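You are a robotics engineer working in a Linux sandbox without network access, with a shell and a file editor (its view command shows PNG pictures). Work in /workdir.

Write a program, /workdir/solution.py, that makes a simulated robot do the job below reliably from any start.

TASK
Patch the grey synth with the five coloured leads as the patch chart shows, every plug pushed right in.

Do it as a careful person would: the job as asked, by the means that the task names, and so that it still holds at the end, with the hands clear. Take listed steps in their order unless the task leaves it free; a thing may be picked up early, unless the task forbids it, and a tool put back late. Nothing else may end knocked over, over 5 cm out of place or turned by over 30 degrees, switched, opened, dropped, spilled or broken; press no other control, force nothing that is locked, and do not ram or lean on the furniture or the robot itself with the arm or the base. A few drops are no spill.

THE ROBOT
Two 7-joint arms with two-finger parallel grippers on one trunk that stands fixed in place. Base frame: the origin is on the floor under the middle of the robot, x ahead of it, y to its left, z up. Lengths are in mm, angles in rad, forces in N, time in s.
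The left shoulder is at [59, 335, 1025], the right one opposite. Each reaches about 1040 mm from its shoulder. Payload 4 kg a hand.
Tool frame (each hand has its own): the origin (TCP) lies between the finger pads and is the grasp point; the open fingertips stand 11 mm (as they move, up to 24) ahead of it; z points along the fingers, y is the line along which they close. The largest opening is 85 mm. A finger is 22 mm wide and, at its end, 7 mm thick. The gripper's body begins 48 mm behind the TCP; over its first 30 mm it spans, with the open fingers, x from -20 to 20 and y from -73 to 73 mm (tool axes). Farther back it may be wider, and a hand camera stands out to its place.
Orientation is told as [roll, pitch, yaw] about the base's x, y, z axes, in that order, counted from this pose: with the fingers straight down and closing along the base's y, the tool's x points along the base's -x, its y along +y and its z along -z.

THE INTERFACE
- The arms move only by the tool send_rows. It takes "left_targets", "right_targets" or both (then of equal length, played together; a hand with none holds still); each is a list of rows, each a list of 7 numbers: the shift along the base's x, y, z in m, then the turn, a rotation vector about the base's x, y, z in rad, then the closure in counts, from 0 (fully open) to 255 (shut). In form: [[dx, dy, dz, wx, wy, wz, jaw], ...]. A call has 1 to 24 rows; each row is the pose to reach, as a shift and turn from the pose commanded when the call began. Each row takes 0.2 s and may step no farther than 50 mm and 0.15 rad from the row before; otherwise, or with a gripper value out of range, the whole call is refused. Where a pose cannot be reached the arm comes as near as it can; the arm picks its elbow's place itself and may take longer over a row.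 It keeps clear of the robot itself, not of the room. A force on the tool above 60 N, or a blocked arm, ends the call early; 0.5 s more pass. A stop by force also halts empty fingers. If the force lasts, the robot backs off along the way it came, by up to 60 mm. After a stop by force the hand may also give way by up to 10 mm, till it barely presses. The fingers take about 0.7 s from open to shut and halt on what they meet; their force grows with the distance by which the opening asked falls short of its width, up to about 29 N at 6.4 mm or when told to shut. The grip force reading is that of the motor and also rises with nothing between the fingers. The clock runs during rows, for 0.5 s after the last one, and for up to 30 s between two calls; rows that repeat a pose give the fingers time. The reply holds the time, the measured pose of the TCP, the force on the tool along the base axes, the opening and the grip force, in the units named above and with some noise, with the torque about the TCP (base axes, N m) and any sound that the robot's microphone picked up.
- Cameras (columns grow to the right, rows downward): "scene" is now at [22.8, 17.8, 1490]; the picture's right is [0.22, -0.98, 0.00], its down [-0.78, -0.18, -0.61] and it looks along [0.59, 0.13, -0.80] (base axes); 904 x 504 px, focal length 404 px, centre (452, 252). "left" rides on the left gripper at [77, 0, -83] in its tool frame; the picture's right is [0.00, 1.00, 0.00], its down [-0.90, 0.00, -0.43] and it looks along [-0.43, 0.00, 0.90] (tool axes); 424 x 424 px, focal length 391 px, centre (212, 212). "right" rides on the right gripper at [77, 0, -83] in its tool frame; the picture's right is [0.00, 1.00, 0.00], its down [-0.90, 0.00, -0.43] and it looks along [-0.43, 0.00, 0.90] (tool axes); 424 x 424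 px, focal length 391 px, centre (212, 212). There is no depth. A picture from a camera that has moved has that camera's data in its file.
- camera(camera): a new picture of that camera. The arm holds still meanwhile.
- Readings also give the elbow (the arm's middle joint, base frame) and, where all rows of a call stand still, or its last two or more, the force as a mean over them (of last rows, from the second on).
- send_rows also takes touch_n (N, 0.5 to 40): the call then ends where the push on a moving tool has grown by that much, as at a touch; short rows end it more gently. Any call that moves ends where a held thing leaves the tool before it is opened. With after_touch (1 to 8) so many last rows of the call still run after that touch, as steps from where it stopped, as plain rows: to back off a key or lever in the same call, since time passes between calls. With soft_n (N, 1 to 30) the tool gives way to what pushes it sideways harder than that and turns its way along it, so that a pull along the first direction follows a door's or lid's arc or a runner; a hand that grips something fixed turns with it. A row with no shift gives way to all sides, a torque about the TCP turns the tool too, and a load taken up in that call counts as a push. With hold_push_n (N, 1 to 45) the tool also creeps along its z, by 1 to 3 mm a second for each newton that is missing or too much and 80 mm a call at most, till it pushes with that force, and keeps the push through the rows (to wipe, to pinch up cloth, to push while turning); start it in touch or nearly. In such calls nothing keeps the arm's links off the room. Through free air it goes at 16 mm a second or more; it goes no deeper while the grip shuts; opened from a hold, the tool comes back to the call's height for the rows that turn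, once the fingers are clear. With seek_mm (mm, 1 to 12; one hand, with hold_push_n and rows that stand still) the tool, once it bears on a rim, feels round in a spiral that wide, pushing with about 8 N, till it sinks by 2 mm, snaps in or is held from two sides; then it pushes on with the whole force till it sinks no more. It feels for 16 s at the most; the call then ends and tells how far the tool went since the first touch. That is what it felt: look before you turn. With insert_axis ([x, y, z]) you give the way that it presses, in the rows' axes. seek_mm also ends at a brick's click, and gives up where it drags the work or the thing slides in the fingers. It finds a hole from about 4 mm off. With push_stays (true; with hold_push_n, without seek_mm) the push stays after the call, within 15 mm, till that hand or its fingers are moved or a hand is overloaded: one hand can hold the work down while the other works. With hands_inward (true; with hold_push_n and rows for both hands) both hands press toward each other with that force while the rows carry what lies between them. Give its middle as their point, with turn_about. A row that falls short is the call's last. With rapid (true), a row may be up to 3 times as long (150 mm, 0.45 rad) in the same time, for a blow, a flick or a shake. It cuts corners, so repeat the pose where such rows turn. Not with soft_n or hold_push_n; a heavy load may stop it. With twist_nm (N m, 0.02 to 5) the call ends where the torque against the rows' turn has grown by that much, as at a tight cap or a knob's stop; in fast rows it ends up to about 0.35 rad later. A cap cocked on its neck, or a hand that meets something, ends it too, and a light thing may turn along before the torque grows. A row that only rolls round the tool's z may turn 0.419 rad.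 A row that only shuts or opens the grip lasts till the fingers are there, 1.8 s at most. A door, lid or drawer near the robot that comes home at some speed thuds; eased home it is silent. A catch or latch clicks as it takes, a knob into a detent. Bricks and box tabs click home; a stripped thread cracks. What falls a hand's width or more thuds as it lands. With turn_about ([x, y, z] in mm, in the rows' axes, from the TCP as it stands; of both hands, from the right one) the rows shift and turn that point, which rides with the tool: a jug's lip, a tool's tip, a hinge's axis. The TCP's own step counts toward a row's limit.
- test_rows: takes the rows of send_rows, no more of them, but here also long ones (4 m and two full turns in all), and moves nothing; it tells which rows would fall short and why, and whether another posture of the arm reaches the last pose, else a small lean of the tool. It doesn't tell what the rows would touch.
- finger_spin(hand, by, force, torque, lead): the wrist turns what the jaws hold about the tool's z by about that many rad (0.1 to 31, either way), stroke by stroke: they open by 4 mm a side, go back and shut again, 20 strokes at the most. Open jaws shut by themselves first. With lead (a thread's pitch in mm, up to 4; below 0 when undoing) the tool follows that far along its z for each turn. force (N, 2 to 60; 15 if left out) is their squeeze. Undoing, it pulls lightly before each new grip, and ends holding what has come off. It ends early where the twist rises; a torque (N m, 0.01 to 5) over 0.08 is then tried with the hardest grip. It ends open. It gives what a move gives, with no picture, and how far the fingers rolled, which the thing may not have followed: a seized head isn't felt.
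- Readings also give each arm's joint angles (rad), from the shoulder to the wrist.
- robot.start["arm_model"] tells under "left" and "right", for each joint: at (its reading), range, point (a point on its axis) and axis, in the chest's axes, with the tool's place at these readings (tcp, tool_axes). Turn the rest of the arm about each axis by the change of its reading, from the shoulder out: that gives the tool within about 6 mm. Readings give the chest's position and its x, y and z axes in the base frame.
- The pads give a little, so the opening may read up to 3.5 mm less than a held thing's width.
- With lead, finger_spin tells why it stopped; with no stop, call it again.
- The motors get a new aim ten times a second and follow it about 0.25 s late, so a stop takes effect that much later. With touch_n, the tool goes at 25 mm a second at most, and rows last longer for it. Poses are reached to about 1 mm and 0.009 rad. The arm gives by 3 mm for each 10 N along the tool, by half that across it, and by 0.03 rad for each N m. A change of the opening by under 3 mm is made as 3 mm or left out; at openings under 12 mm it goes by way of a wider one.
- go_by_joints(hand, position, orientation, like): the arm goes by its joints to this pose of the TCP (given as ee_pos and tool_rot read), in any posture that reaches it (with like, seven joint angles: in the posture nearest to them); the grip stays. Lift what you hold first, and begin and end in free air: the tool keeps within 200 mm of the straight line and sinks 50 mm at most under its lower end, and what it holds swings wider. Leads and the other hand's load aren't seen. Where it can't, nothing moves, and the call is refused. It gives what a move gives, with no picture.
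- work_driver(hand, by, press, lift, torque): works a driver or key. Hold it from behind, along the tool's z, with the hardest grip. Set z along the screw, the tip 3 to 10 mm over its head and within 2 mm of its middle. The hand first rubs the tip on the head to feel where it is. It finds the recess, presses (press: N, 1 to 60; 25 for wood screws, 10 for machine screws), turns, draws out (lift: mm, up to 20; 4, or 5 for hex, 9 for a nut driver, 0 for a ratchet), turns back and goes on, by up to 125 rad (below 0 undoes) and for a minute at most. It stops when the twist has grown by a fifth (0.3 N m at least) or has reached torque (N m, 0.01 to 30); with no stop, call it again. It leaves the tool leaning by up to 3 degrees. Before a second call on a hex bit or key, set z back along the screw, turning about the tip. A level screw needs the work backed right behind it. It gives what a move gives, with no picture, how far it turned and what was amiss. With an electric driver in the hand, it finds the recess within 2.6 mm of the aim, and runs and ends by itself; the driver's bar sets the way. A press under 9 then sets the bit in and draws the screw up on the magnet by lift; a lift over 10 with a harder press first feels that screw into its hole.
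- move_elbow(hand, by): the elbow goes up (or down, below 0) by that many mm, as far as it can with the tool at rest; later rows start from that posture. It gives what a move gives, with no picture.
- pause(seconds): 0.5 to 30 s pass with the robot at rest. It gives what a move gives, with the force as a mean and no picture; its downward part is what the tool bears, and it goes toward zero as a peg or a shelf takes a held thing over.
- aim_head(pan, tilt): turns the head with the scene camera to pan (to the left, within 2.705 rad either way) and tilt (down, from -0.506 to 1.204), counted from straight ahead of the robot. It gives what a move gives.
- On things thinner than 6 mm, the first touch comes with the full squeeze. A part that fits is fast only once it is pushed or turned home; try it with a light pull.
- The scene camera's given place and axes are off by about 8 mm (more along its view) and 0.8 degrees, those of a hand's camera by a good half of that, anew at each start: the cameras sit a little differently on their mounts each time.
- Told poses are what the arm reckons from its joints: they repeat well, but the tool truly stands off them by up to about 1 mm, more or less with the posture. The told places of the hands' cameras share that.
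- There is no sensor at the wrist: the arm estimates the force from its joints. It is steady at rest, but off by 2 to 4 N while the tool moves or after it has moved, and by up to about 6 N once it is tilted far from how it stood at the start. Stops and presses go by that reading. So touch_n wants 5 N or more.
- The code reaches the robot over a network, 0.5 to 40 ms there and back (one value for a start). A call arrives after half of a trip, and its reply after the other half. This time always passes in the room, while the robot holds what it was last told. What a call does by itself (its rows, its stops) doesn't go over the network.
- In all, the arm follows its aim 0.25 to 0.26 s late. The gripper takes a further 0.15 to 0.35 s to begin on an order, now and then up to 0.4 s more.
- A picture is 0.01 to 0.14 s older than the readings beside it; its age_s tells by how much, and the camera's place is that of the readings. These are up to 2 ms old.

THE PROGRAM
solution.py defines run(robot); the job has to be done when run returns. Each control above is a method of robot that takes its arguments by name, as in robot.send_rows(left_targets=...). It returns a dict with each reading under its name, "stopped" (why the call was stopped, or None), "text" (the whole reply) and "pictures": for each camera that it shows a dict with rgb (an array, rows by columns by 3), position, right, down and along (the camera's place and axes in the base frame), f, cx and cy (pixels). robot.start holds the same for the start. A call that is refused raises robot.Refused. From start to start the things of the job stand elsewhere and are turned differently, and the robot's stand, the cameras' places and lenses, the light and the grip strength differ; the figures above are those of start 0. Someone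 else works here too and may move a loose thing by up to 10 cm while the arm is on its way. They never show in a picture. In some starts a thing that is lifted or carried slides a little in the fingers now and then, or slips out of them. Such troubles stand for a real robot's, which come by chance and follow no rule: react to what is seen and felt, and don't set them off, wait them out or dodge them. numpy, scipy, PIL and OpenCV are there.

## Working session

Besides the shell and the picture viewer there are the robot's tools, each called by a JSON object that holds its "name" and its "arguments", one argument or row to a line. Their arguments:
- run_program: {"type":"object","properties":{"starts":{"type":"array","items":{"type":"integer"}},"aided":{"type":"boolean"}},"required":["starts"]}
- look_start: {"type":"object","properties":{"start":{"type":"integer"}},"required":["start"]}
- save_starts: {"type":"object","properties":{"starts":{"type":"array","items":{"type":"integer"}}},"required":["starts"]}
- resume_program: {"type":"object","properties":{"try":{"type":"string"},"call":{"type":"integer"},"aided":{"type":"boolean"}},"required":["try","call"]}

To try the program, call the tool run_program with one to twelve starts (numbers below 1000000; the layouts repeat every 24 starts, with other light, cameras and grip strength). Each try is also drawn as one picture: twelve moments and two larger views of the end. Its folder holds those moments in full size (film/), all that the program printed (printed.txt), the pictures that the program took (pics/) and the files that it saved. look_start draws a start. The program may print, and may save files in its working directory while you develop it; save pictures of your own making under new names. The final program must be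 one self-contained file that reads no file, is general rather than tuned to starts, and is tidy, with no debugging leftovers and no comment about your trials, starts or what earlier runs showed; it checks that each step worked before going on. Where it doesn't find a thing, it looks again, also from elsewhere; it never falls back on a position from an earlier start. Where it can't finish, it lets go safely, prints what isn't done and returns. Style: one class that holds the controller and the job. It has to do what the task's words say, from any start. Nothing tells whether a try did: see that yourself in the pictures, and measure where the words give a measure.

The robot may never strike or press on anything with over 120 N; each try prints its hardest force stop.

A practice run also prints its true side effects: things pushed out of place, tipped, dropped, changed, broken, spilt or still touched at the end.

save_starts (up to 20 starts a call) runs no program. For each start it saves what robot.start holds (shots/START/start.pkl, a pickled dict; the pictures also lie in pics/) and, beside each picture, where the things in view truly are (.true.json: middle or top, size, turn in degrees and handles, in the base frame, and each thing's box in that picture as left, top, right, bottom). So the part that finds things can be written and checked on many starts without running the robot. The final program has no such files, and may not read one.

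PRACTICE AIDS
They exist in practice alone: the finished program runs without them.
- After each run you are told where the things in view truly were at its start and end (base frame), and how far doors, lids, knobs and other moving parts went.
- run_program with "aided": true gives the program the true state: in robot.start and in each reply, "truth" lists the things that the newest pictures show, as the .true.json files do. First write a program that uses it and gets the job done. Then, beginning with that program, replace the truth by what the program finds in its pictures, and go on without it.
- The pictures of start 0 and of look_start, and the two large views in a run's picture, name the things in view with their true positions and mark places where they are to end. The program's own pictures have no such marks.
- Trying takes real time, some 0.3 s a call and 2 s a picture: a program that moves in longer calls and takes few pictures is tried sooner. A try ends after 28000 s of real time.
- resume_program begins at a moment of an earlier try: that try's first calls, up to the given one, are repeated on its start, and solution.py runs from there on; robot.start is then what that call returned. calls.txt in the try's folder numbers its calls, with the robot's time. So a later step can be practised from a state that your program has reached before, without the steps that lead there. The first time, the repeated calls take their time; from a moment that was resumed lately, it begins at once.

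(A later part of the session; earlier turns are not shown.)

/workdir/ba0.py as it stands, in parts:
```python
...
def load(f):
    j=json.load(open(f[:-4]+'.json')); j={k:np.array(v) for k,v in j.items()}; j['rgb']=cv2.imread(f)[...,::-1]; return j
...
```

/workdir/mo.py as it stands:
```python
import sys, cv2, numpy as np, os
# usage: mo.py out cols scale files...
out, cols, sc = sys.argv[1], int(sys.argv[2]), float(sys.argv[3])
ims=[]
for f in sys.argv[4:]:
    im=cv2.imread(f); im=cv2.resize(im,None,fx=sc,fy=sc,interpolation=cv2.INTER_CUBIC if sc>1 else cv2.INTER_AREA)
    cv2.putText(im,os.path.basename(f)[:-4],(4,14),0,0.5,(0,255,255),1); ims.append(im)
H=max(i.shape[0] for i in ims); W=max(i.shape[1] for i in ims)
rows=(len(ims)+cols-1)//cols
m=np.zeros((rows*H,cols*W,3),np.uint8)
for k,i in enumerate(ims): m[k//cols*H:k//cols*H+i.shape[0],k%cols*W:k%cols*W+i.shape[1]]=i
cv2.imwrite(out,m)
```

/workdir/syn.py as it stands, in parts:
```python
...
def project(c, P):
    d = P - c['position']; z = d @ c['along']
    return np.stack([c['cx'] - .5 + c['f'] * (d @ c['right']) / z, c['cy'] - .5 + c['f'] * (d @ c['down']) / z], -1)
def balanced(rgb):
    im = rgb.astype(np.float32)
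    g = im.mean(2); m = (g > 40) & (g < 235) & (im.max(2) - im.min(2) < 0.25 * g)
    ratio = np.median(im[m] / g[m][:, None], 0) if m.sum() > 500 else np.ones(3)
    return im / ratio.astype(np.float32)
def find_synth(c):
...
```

View /workdir/v/a.png

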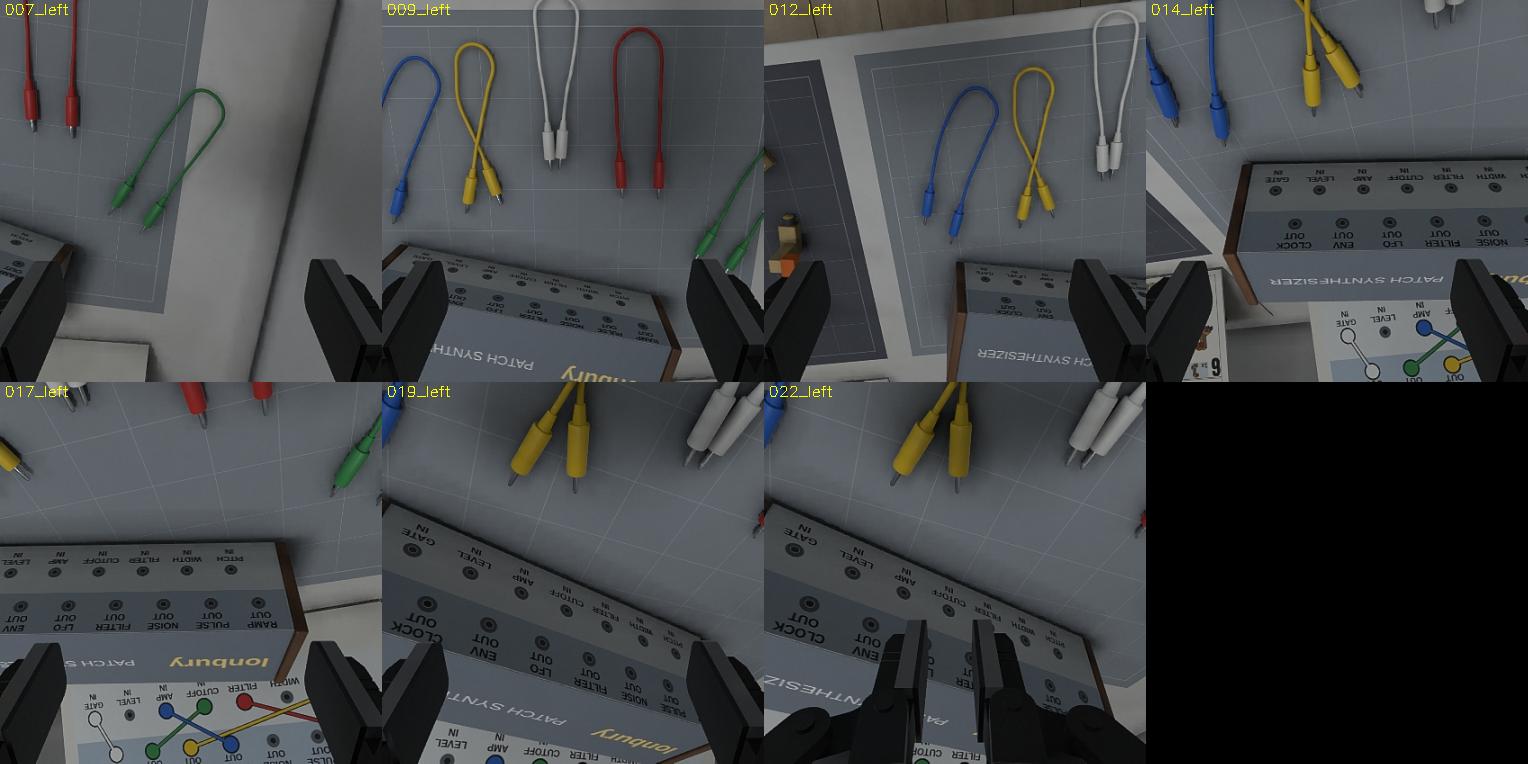

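```bash
cd /workdir && python3 mo.py v/a.png 4 0.9 runs/003_start0/pics/0{11,14,16,18,20,23,25}_left.png runs/008_start0/pics/{012,016,020,107}_left.png runs/008_start0/pics/108_right.png
```

```text
(no output)
```

View /workdir/v/a.png

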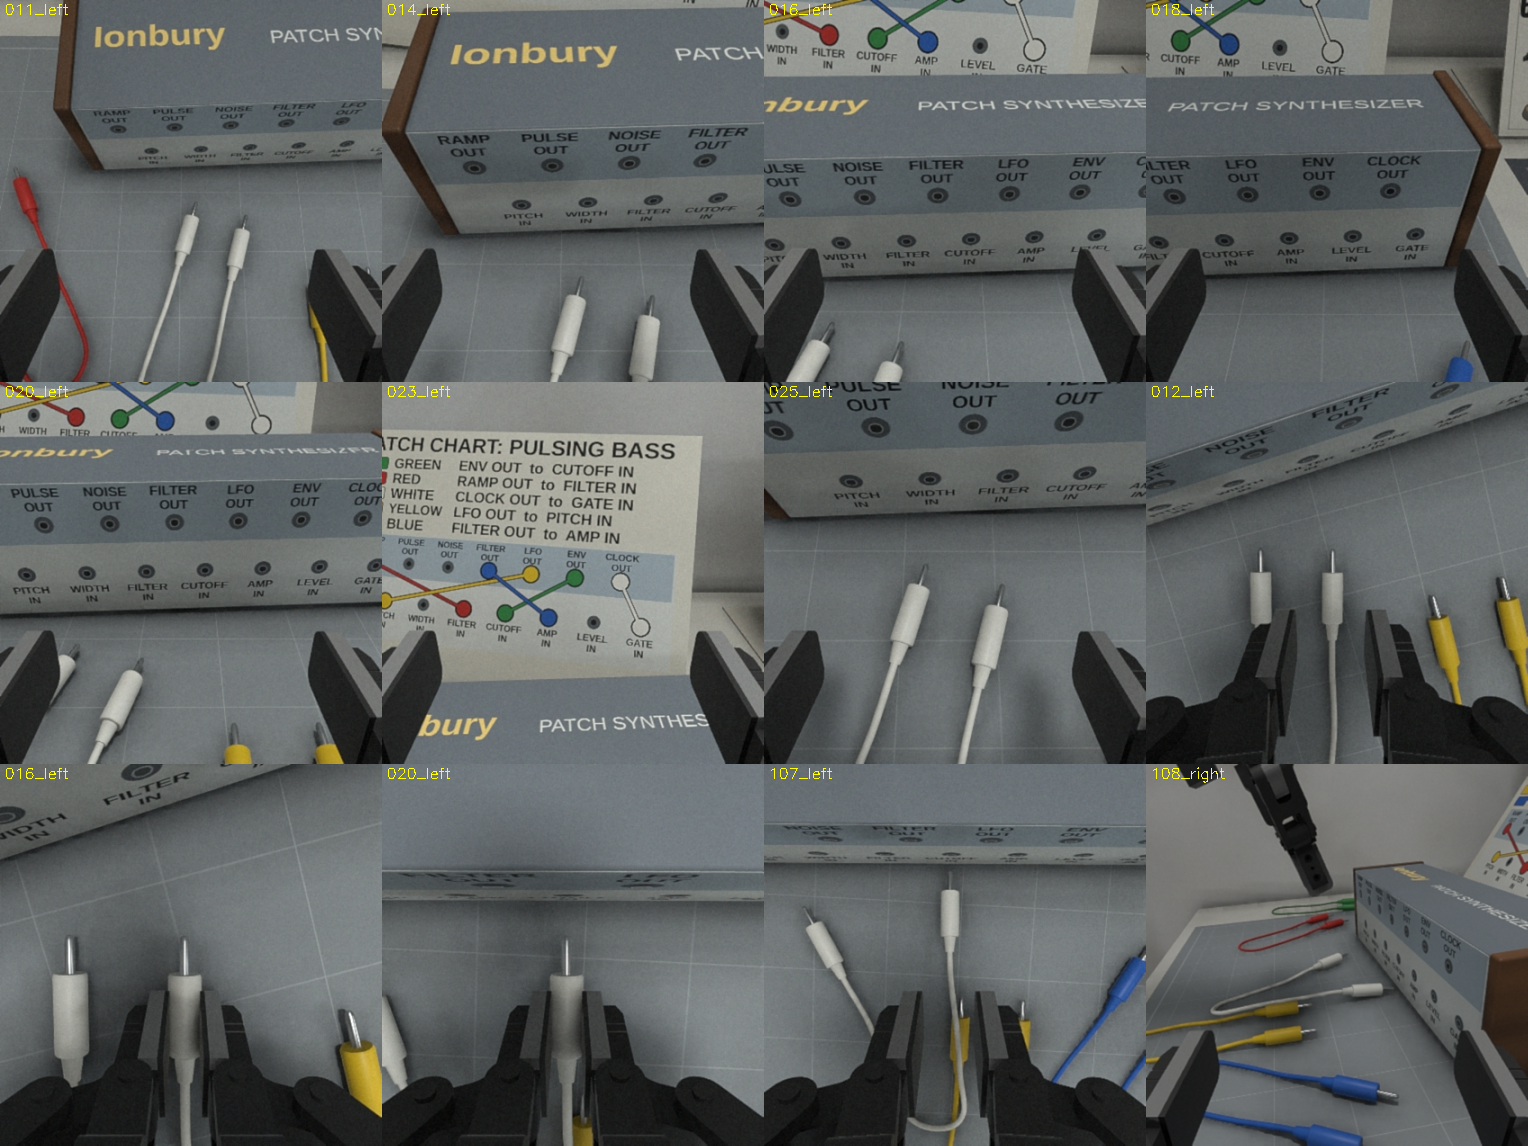

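```bash
cd /workdir && cut -c1-170 runs/008_start0/log.txt | sed 's/el\[[^]]*\] j\[[^]]*\]//' | head -60; cat runs/008_start0/pics/020_left.json; head -5 runs/008_start0/calls.txt | cut -c1-300
```

```text
down F[0.0, 0.4, 0.1] w25.2   ['the right forearm leant on something, up to 11 N', 'stops so far: 1, the hardest at 60 N']
shut F[0.2, 0.4, 0.3] w12.0   ['the right forearm leant on something, up to 10 N', 'stops so far: 1, the hardest at 60 N']
0 0 half [ 0.6 -0.4  8.1] F[-8.6, 1.0, 1.9] w12.0   ['the right forearm leant on something, up to 10 N', 'stops so far: 1, the hard
    full [ 0.3 -2.6 11.4] F[-20.0, 2.6, 3.8] w12.0   ['the right forearm leant on something, up to 9 N', 'stops so far: 1, the hard
    pull [ 0.2 -1.1  8.6] F[1.6, -1.2, -5.2] w12.0   ['the right forearm leant on something, up to 12 N', 'stops so far: 1, the har
    out [  0.4   0.1 -15.3] F[0.2, 0.7, -0.7] w12.0   ['the right forearm leant on something, up to 12 N', 'stops so far: 1, the ha
0 1.5 half [ 0.  -1.1  9.2] F[-3.7, 0.5, -1.7] w12.0   ['the right forearm leant on something, up to 11 N', 'stops so far: 1, the h
    full [ 0.5 -1.1 15.9] F[-9.5, 1.4, 1.3] w12.0   ['the right forearm leant on something, up to 10 N', 'heard: snap', 'stops so f
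    pull [ 0.1  1.  13.6] F[9.6, -1.0, -6.1] w12.0   ['the right forearm leant on something, up to 13 N', 'stops so far: 1, the har
    out [  0.    1.5 -15.1] F[1.2, 0.5, -0.5] w12.0   ['the right forearm leant on something, up to 14 N', 'heard: pop', 'stops so 
0 -1.5 half [ 1.  -3.6  1.8] F[-15.8, 1.3, 3.6] w11.5   ['the right forearm leant on something, up to 10 N', 'stops so far: 1, the 
    pull [ 0.9 -3.7  1.8] F[-8.3, 0.1, 1.2] w11.5   ['the right forearm leant on something, up to 9 N', 'stops so far: 1, the harde
    out [  0.2  -1.2 -14.5] F[1.3, 0.6, -0.3] w11.5   ['the right forearm leant on something, up to 11 N', 'stops so far: 1, the ha
1.5 0 half [0.4 0.5 9.2] F[-5.3, 2.8, 2.1] w11.5   ['the right forearm leant on something, up to 10 N', 'stops so far: 1, the harde
    full [ 0.4 -0.9 16.1] F[-10.6, 3.2, 2.5] w11.5   ['the right forearm leant on something, up to 10 N', 'heard: snap', 'stops so 
    pull [ 0.3 -0.8  8.8] F[3.0, 2.5, -3.1] w11.5   ['the right forearm leant on something, up to 12 N', 'stops so far: 1, the hard
    out [  1.4   0.1 -15.3] F[0.2, 0.0, -0.9] w11.5   ['the right forearm leant on something, up to 11 N', 'heard: pop', 'stops so 
-1.5 0 half [ 0.4 -0.7  9.9] F[-5.0, -1.8, -1.1] w11.5   ['the right forearm leant on something, up to 10 N', 'stops so far: 1, the
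    full [ 0.5 -0.9 16.1] F[-9.9, -0.2, 2.0] w11.5   ['the right forearm leant on something, up to 10 N', 'heard: snap', 'stops so 
    pull [ 0.3 -0.1  9.1] F[2.0, -0.6, -1.9] w11.5   ['the right forearm leant on something, up to 13 N', 'stops so far: 1, the har
    out [ -1.2   0.4 -14.7] F[0.2, 0.6, -0.7] w11.5   ['the right forearm leant on something, up to 11 N', 'heard: pop', 'stops so 
0 2.5 half [ 0.1 -0.1  9.6] F[-2.8, 0.6, -2.7] w11.5   ['the right forearm leant on something, up to 11 N', 'stops so far: 1, the h
    full [ 0.5 -0.1 16. ] F[-9.2, 1.7, -0.5] w11.5   ['the right forearm leant on something, up to 10 N', 'heard: snap', 'stops so 
    pull [ 0.2  1.1 14.7] F[10.8, -1.0, -8.1] w12.0   ['the right forearm leant on something, up to 13 N', 'stops so far: 1, the ha
    out [ -0.3   2.8 -14.7] F[1.4, 0.7, -1.6] w12.0   ['the right forearm leant on something, up to 13 N', 'heard: pop', 'stops so 
0 -2.5 half [ 0.8 -4.   2.6] F[-13.7, 2.0, 2.2] w11.5   ['the right forearm leant on something, up to 10 N', 'stops so far: 1, the 
    pull [ 0.9 -4.2  2.5] F[-8.3, 0.7, 0.0] w11.5   ['the right forearm leant on something, up to 9 N', 'stops so far: 1, the harde
    out [ -0.3  -2.4 -14.9] F[0.8, 1.0, -0.9] w11.5   ['the right forearm leant on something, up to 11 N', 'stops so far: 1, the ha
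2.5 0 half [ 3.3 -2.2  2.4] F[-16.9, 2.4, 2.7] w11.5   ['the right forearm leant on something, up to 10 N', 'stops so far: 1, the h
    pull [ 3.3 -2.2  2.5] F[-9.2, 0.8, -0.5] w11.5   ['the right forearm leant on something, up to 10 N', 'stops so far: 1, the har
    out [  2.4   0.4 -14.9] F[0.8, 0.3, -1.1] w11.5   ['the right forearm leant on something, up to 11 N', 'stops so far: 1, the ha
0 3.5 seek [ 0.3 -1.  11.6] F[0.2, 0.3, -1.1] w11.5  stopped in row 10 (left hand): it sank and bears again, or is held from two si
    pull [0.1 0.9 8.7] F[2.9, -1.7, -5.0] w11.5   ['the right forearm leant on something, up to 10 N', 'stops so far: 1, the hardes
    out [  0.4   3.4 -14.2] F[0.6, 1.1, 0.2] w12.0   ['the right forearm leant on something, up to 7 N', 'stops so far: 1, the hard
-2 -3.5 seek [-6.4 -5.4  7.2] F[-9.3, 1.0, 1.2] w11.5   ['the left tool went since the first touch: [4.0, 5.7, -1.0]', 'stops so fa
    pull [-5.8 -4.2  7.4] F[-9.9, 4.3, 1.8] w11.5   ['stops so far: 1, the hardest at 60 N']
    out [-3.1 -0.4 -9. ] F[0.7, 1.3, 0.1] w11.5   ['stops so far: 1, the hardest at 60 N']
0 0 seek [-2.7  7.  16.8] F[-1.6, 2.0, -1.1] w11.5  stopped in row 10 (left hand): it sank and bears again, or is held from two sid
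    pull [-0.3  0.6  8.2] F[0.9, 1.2, 0.3] w11.5   ['stops so far: 1, the hardest at 60 N']
    out [  0.7   0.1 -14.9] F[1.9, 1.1, -0.5] w11.5   ['stops so far: 1, the hardest at 60 N']
push 20 [ 0.2 -1.3 14.5] F[-7.5, 1.7, 2.1] w11.5   ['stops so far: 1, the hardest at 60 N']
push 23 [ 0.9 -1.  17.3] F[-7.8, 0.7, 3.0] w11.5   ['stops so far: 1, the hardest at 60 N']
push 26 [ 1.  -1.2 17.3] F[-13.8, 1.8, 5.4] w11.5   ['stops so far: 1, the hardest at 60 N']
push 29 [ 1.  -1.3 17.3] F[-17.0, 1.9, 5.6] w11.5   ['stops so far: 1, the hardest at 60 N']
{"position": [670.7, 63.7, 893.6], "right": [0.0452, -0.999, 0.0001], "down": [-0.994, -0.0449, 0.0991], "along": [-0.099, -0.0046, -0.9951], "f": 391.0, "cx": 212.0, "cy": 212.0, "age_s": 0.026}1 3.1 s send_rows
2 6.3 s send_rows
3 9.2 s send_rows
4 13.3 s send_rows
5 16.5 s send_rows
```

```bash
cd /workdir && cat > lay.py <<'E'
import pickle,json,glob,numpy as np
for s in range(24):
    st=pickle.load(open(f'shots/{s}/start.pkl','rb'))
    T={}
    for f in glob.glob(f'shots/{s}/pics/*.true.json'):
        for t in json.load(open(f))['things']: T[(t['name'],tuple(t['centre']))]=t
    sy=[t for t in T.values() if t['name']=='patch synth'][0]
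    yaw=np.radians((sy['yaw']+180)%180-90); n=np.array([np.cos(yaw),np.sin(yaw)]); u=np.array([n[1],-n[0]]); O=np.array(sy['centre'][:2])-48*n
    o=f"{s:2d} O{O.round().astype(int)} {np.degrees(yaw):3.0f} j7 {st['left_joint angles'][6]:.1f} "
    for c in ('green','red','white','yellow','blue'):
        P=[t for t in T.values() if t['name']==c+' plug']
        if P:
            m=np.mean([p['centre'][:2] for p in P],0)-O
            o+=f" {c[0].upper()}({m@u:4.0f},{-m@n:4.0f},{((P[0]['yaw']+90-np.degrees(yaw))+90)%180-90:3.0f})"
    print(o)
E
python3 lay.py
```

```text
 0 O[678  72]   3 j7 2.9  G(-313, -33,-12) R(-232,  27, 24) W( -60,  65,-18) Y(  35, 118, -3) B( 149,  87,-32)Traceback (most recent call last):
  File "/workdir/lay.py", line 7, in <module>
    sy=[t for t in T.values() if t['name']=='patch synth'][0]
       ~~~~~~~~~~~~~~~~~~~~~~~~~~~~~~~~~~~~~~~~~~~~~~~~~~~^^^
IndexError: list index out of range
```

```bash
cd /workdir && cat > lay.py <<'E'
import pickle,json,glob,numpy as np,cv2
exec(open('syn.py').read())
for s in range(24):
    st=pickle.load(open(f'shots/{s}/start.pkl','rb'))
    T={}
    for f in glob.glob(f'shots/{s}/pics/*.true.json'):
        for t in json.load(open(f))['things']: T[(t['name'],tuple(t['centre']))]=t
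    sy=[t for t in T.values() if t['name']=='patch synth']
    if sy:
        sy=sy[0]; yaw=np.radians((sy['yaw']+180)%180-90); n=np.array([np.cos(yaw),np.sin(yaw)]); O=np.array(sy['centre'][:2])-48*n
    else:
        c={k:np.array(v) for k,v in st['pictures']['scene'].items()}; O,yaw,_=find_synth(c); O=O[:2]; n=np.array([np.cos(yaw),np.sin(yaw)])
    u=np.array([n[1],-n[0]])
    o=f"{s:2d} O{O.round().astype(int)} {np.degrees(yaw):3.0f} L{np.round(st['left_ee_pos']).astype(int)} "
    for c in ('green','red','white','yellow','blue'):
        P=[t for t in T.values() if t['name']==c+' plug']
        if P:
            m=np.mean([p['centre'][:2] for p in P],0)-O
            o+=f" {c[0].upper()}({m@u:4.0f},{-m@n:4.0f},{((P[0]['yaw']+90-np.degrees(yaw))+90)%180-90:3.0f})"
    print(o)
E
python3 lay.py
```

```text
 0 O[678  72]   3 L[ 472  269 1031]  G(-313, -33,-12) R(-232,  27, 24) W( -60,  65,-18) Y(  35, 118, -3) B( 149,  87,-32)
 1 O[674  94] -10 L[ 470  273 1075]  G(-282,  31, 16) R(-127, 100,  2) W(  -2,  81,-20) Y(  80,  81, 14) B( 217,  61,  6)
 2 O[686  40]  15 L[ 468  344 1018]  G(-245, -83,-10) R(-190,  88,-26) W(-101,  86,-30) Y( -15, 113,-36) B( 101, 121, -4)
 3 O[626 115]  -8 L[ 450  304 1114]  G(-177, 139, 34) R( -80,  91, 12) W(  -9,  77,  8) Y(  79,  89, 10) B( 166,  75, 16)
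 4 O[672 133]  -7 L[ 458  293 1068]  G(-138, 152, 12) R( -54, 180, -0) W(  26, 170, -6) Y( 220, -15, 24) B( 241,  96,  8)
 5 O[758 148]  -8 L[ 448  380 1046]  G(-153, 219,  0) R( -42, 141, 12) W(  60, 150,-10) Y( 152, 145,  4) B( 275,  44, 14)
 6 O[598 136]  -7 L[ 462  424 1104]  G(-282,  38,-25) R(-142,  70,-14) W( -14,  50, 21) Y(  78,  58, 18) B( 220, -76,  2)
 7 O[646 127]  -6 L[ 480  403 1116]  G(-243, -20, 16) R( -95,  67, -6) W(  27,  54,-10) Y( 115,  89, -4) B( 226, -55, 34)
 8 O[704 149] -14 L[ 495  369 1021]  G(-212,  78,-12) R( -94, 145, 16) W(   4, 155,  8) Y(  74,  92, 32) B( 181,  63, -6)
 9 O[668  95] -14 L[ 446  311 1114]  G(-174, 164, 31) R( -92, 149, 30) W(  10, 109,  2) Y(  97,  82,  2) B( 216,  52,  9)
10 O[642 165]  18 L[ 401  503 1121]  G(-295,-112, 14) R(-176,  76,-14) W( -90,  75,-28) Y(  -2, 132, -8) B( 189,  60,-36)
11 O[602 168] -11 L[ 448  432 1047]  G(-210, 144, -9) R(-265,  -1, -8) W( -40,  90, 12) Y(  69,  93, 12) B( 180,  16, 32)
12 O[646 254]  -7 L[ 381  498 1121]  G(-217,  18, 14) R(-120, 106,  8) W( -54,  50,  2) Y(  50,  43,  0) B( 229,  27, -2)
13 O[692 134] -18 L[ 457  294 1087]  G(-236,  87, 30) R( -79, 112, 40) W(  40, 123, 50) Y( 114,  30,  8) B( 274, -93, -2)
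14 O[658 106]  -0 L[ 506  415 1034]  G(-213,  -4, -2) R(-108,  96,-14) W(   3,  96,  2) Y(  88,  42, -8) B( 145, 118,  8)
15 O[704 155]  -2 L[ 490  392 1064]  G(-144, 184, 12) R( -83,  74,-14) W(  24,  93,-30) Y( 135, 124,-22) B( 222,  -7,-24)
16 O[611 144]   1 L[ 487  352 1055]  G(-210, -52,-20) R( -84,  67,-30) W(  28,  82, -4) Y( 220, -24, 31) B( 238,  73, 33)
17 O[722 202]  -7 L[ 406  455 1114]  G(-230, 160, -2) R(-110, 176,-26) W(  -2, 172, 32) Y(  76, 108,-14) B( 170,  81, 26)
18 O[652 160]  11 L[ 412  473 1121]  G(-281,-105,-25) R(-162,  68,-19) W( -84,  90,-11) Y(  23, 110, -6) B( 185,  64,-13)
19 O[602 104]  -2 L[ 483  320 1033]  G(-231,  16,-28) R(-117,  92,-19) W(   1,  62, 14) Y(  86,  55,  9) B( 249, -63,-12)
20 O[738 168]   4 L[ 490  405 1065]  G(-192, 124,-22) R( -70,  88, 14) W(  18,  96,-35) Y( 114, 206, 34) B( 197,  98, 12)
21 O[700 193] -22 L[ 485  397 1092]  G( -85, 183,  8) R(  -7, 156, 24) W(  77,  95, 36) Y( 144,  49, 28) B( 225,  26,  2)
22 O[710  87]  -4 L[ 467  279 1070]  G(-292,  60,-18) R(-212,  42, 10) W( -51,  63, 10) Y(  59, 142,-26) B( 165, 165,-30)
23 O[702 275] -17 L[ 451  436 1114]  G(-102, 190, -7) R( -19, 143, -7) W(  64, 137, 34) Y( 175,  75,  5) B( 267,  82, 16)
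```

```bash
cd /workdir && cat > t_col.py <<'E'
import pickle,numpy as np,cv2
exec(open('syn.py').read())
np.set_printoptions(precision=2,suppress=True,linewidth=200)
for s in (8,10,12,13,15,16,21,23):
    S=pickle.load(open(f'runs/007_start{s}/survey.pkl','rb'))
    if s==8: print(type(S), list(S)[:10] if isinstance(S,dict) else len(S), type(list(S.values())[0]) if isinstance(S,dict) else S[0])
    break
v=list(S.values())[1]
print([type(x) for x in v] if not isinstance(v,dict) else v.keys())
E
python3 t_col.py; python3 mo.py v/a.png 2 0.85 runs/007_start{10,13,21,23}/pics/005_scene.png
```

```text
<class 'dict'> ['log', 'start'] <class 'list'>
dict_keys(['stopped', 'text', 'time_s', 'left_ee_pos', 'left_tool_rot', 'left_wrist_force', 'left_torque', 'left_grip_width', 'left_gripper_force', 'left_joint angles', 'left_elbow', 'right_ee_pos', 'right_tool_rot', 'right_wrist_force', 'right_torque', 'right_grip_width', 'right_gripper_force', 'right_joint angles', 'right_elbow', 'chest position', 'chest axes', 'head pan, tilt', 'truth', 'arm_model'])
```

View /workdir/v/a.png

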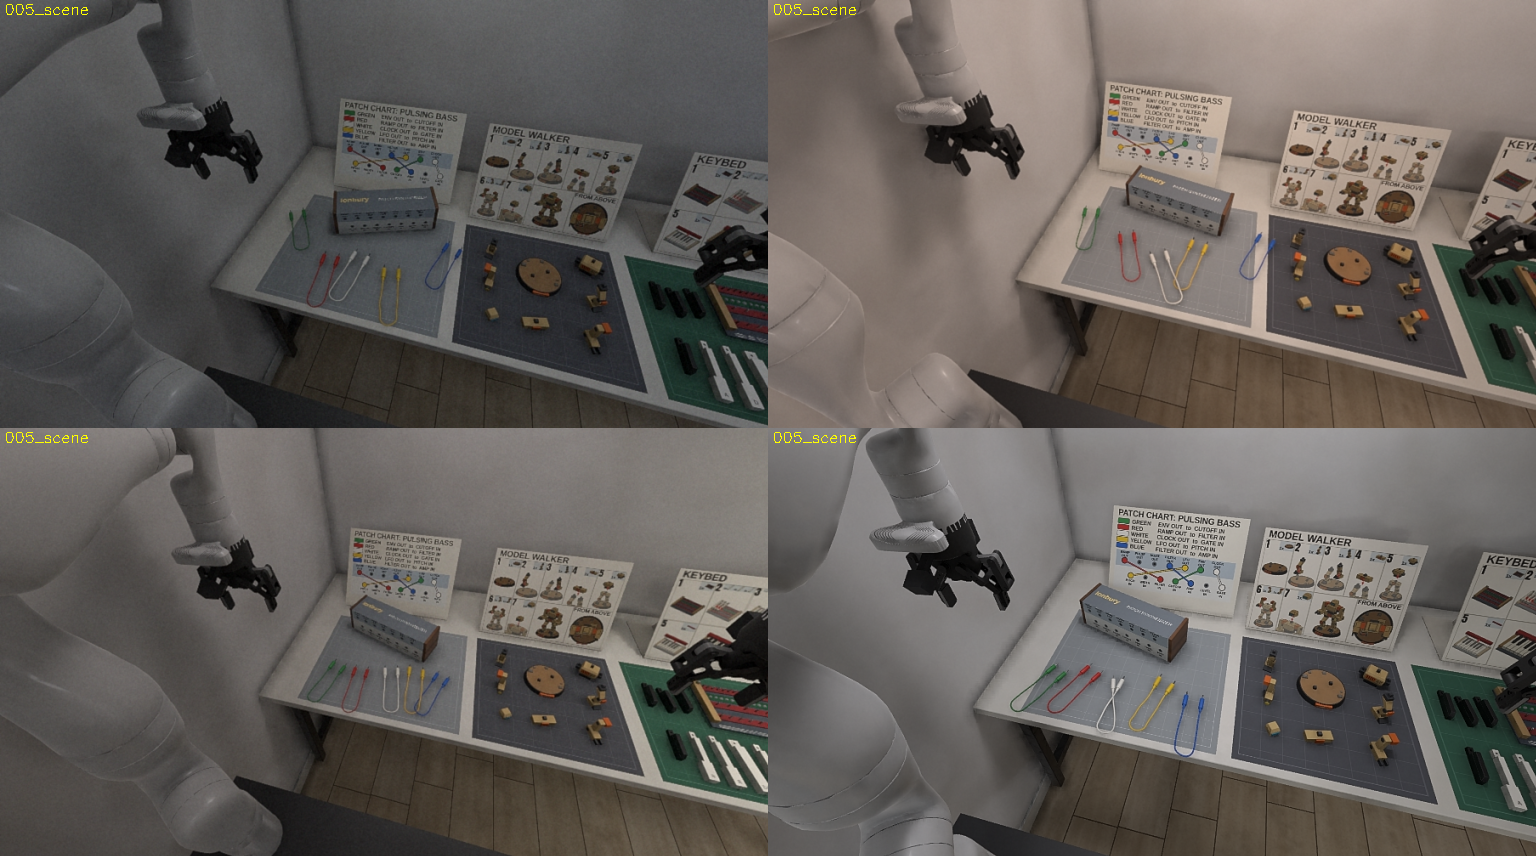

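```bash
cd /workdir && cat > t_col.py <<'E'
import pickle,numpy as np,cv2,json
exec(open('syn.py').read())
np.set_printoptions(precision=2,suppress=True,linewidth=200)
S=pickle.load(open(f'runs/007_start8/survey.pkl','rb'))
e=S['log'][1]; print(type(e), e.keys() if isinstance(e,dict) else [type(x) if not isinstance(x,dict) else list(x)[:9] for x in e])
E
python3 t_col.py
```

```text
<class 'dict'> dict_keys(['tag', 'cam', 'pic', 'truth', 'state'])
```

```bash
cd /workdir && cat > t_col.py <<'E'
import pickle,numpy as np,cv2,json
exec(open('syn.py').read())
np.set_printoptions(precision=2,suppress=True,linewidth=200)
for s in (8,10,12,13,15,16,21,23):
    S=pickle.load(open(f'runs/007_start{s}/survey.pkl','rb'))
    acc={}
    for e in S['log']:
        if not e['tag'].startswith('top'): continue
        c={k:np.array(v) for k,v in e['pic'].items()}
        if 'rgb' not in c: 
            print(e.keys(), c.keys()); break
        im=balanced(c['rgb']); hsv=cv2.cvtColor(cv2.GaussianBlur(im,(0,0),1)/255,cv2.COLOR_RGB2HSV)
        acc.setdefault('mat',[]).append([*np.median(c['rgb'][100:260,150:270].reshape(-1,3),0)])
        for t in e['truth']:
            if not t['name'].endswith('plug'): continue
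            p=project(c,np.array(t['centre'],float)).round().astype(int)
            if p.min()<15 or p[0]>409 or p[1]>270: continue
            w=hsv[p[1]-9:p[1]+10,p[0]-9:p[0]+10].reshape(-1,3)
            k=np.argsort(-w[:,2 if 'white' in t['name'] else 1])[:80]
            acc.setdefault(t['name'][:3],[]).append(np.median(w[k],0)*[1,100,255])
    print(s,' '.join(f"{k}{np.round(np.median(v,0)).astype(int)}" for k,v in sorted(acc.items())))
E
python3 t_col.py
```

```text
8 blu[219  71 116] gre[132  54  79] mat[85 89 94] red[ 2 74 95] whi[ 34  10 153] yel[ 45  80 147]
10 mat[87 88 90] red[  2  73 123] whi[ 35   9 164] yel[ 45  80 139]
12 blu[220  68 137] mat[117 107 103] red[  3  73 108] whi[ 37   7 173] yel[ 46  79 166]
13 mat[146 145 139] red[  1  71 118] whi[ 34   9 183] yel[ 46  80 184]
15 gre[129  52  70] mat[94 95 94] red[  2  72 114] whi[ 35   9 167] yel[ 45  79 152]
16 blu[219  68 119] mat[102 104 106] red[  2  72 116] whi[ 35   9 174]
21 blu[219  68 131] gre[129  52  68] mat[101  98  97] red[  2  73 111] whi[ 36   8 176] yel[ 45  80 162]
23 blu[219  67 147] gre[129  51  78] mat[117 120 117] red[  2  71 144] whi[ 32   9 201] yel[ 46  78 195]
```

```bash
cd /workdir && cat > t_map.py <<'E'
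import pickle,numpy as np,cv2,json,time
from types import SimpleNamespace as NS
exec(open('syn.py').read())
HUES={'red':(2,14,.66),'yellow':(46,11,.72),'green':(130,35,.44),'blue':(219,20,.60)}
def tints(im, seen):
    hsv=cv2.cvtColor(im/255,cv2.COLOR_RGB2HSV); hue=hsv[...,0]; sat=hsv[...,1]*hsv[...,2]/(hsv[...,2]+.05)
    out={}
    for k,(h,w,s) in HUES.items():
        off=np.abs((hue-h+180)%360-180)
        out[k]=np.clip((sat/s-.2)/.65,0,1)*np.clip(3-2.5*off/w,0,1)*seen
    L=im.mean(2); L[~seen]=np.median(L[seen])
    base=cv2.medianBlur(np.clip(L,1,255).astype(np.uint8),61)
    out['white']=np.clip((L/base-1.1)/.35,0,1)*np.clip((.3-sat)/.1,0,1)*seen
    out['other']=((sat>.3)&(np.abs(hue-28)<13)&seen).astype(np.float32)
    return out
tiles=[]
for s in (8,10,12,13,15,16,21,23):
    S=pickle.load(open(f'runs/007_start{s}/survey.pkl','rb'))
    sy=[t for e in S['log'] for t in e['truth'] if t['name']=='patch synth'][0]
    yaw=np.radians((sy['yaw']+180)%180-90); n=np.array([np.cos(yaw),np.sin(yaw),0]); u=np.array([n[1],-n[0],0]); O=np.array([*sy['centre'][:2],730])-48*n
    X,Y=np.meshgrid(O[0]+180-np.arange(540.),O[1]+400-np.arange(800.),indexing='ij'); P=np.stack([X,Y,X*0+735],-1)
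    best=np.full(X.shape,9.); M={}; RGB=np.zeros(X.shape+(3,))
    for e in S['log']:
        if not e['tag'].startswith('top'): continue
        c={k:np.array(v) for k,v in e['pic'].items()}
        im=cv2.GaussianBlur(balanced(c['rgb']),(0,0),.6)
        m=np.ones((424,424),np.uint8); m[248:,:92]=0; m[248:,332:]=0
        C=np.array([O+a*u+b*n+[0,0,h] for a in (-161,161) for b in (-4,102) for h in (0,102)])
        cv2.fillConvexPoly(m,cv2.convexHull(project(c,C).round().astype(np.int32)),0)
        p=project(c,P).astype(np.float32)
        seen=cv2.remap(m,p,None,cv2.INTER_NEAREST)>0
        r=cv2.remap(im,p,None,cv2.INTER_LINEAR,borderMode=cv2.BORDER_REPLICATE)
        t=tints(r,seen); ang=np.hypot(X-c['position'][0],Y-c['position'][1])/(c['position'][2]-730)
        take=seen&(ang<best); best[take]=ang[take]; RGB[take]=r[take]
        for k in t: M.setdefault(k,np.zeros(X.shape,np.float32))[take]=t[k][take]
    col={'red':(255,0,0),'green':(0,255,0),'blue':(60,60,255),'yellow':(255,255,0),'white':(255,255,255),'other':(255,0,255)}
    V=sum(M[k][...,None]*np.array(col[k]) for k in M)+(best<9)[...,None]*40
    tiles.append(np.clip(V,0,255).astype(np.uint8))
    pickle.dump((M,O,yaw,[t for e in S['log'] for t in e['truth'] if t['name'].endswith('plug')]),open(f'v/map{s}.pkl','wb'))
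m=np.vstack([np.hstack(tiles[i:i+2]) for i in range(0,8,2)])
cv2.imwrite('v/a.png',cv2.resize(m[...,::-1],None,fx=.75,fy=.75,interpolation=cv2.INTER_AREA))
E
python3 t_map.py
```

```text
(no output)
```

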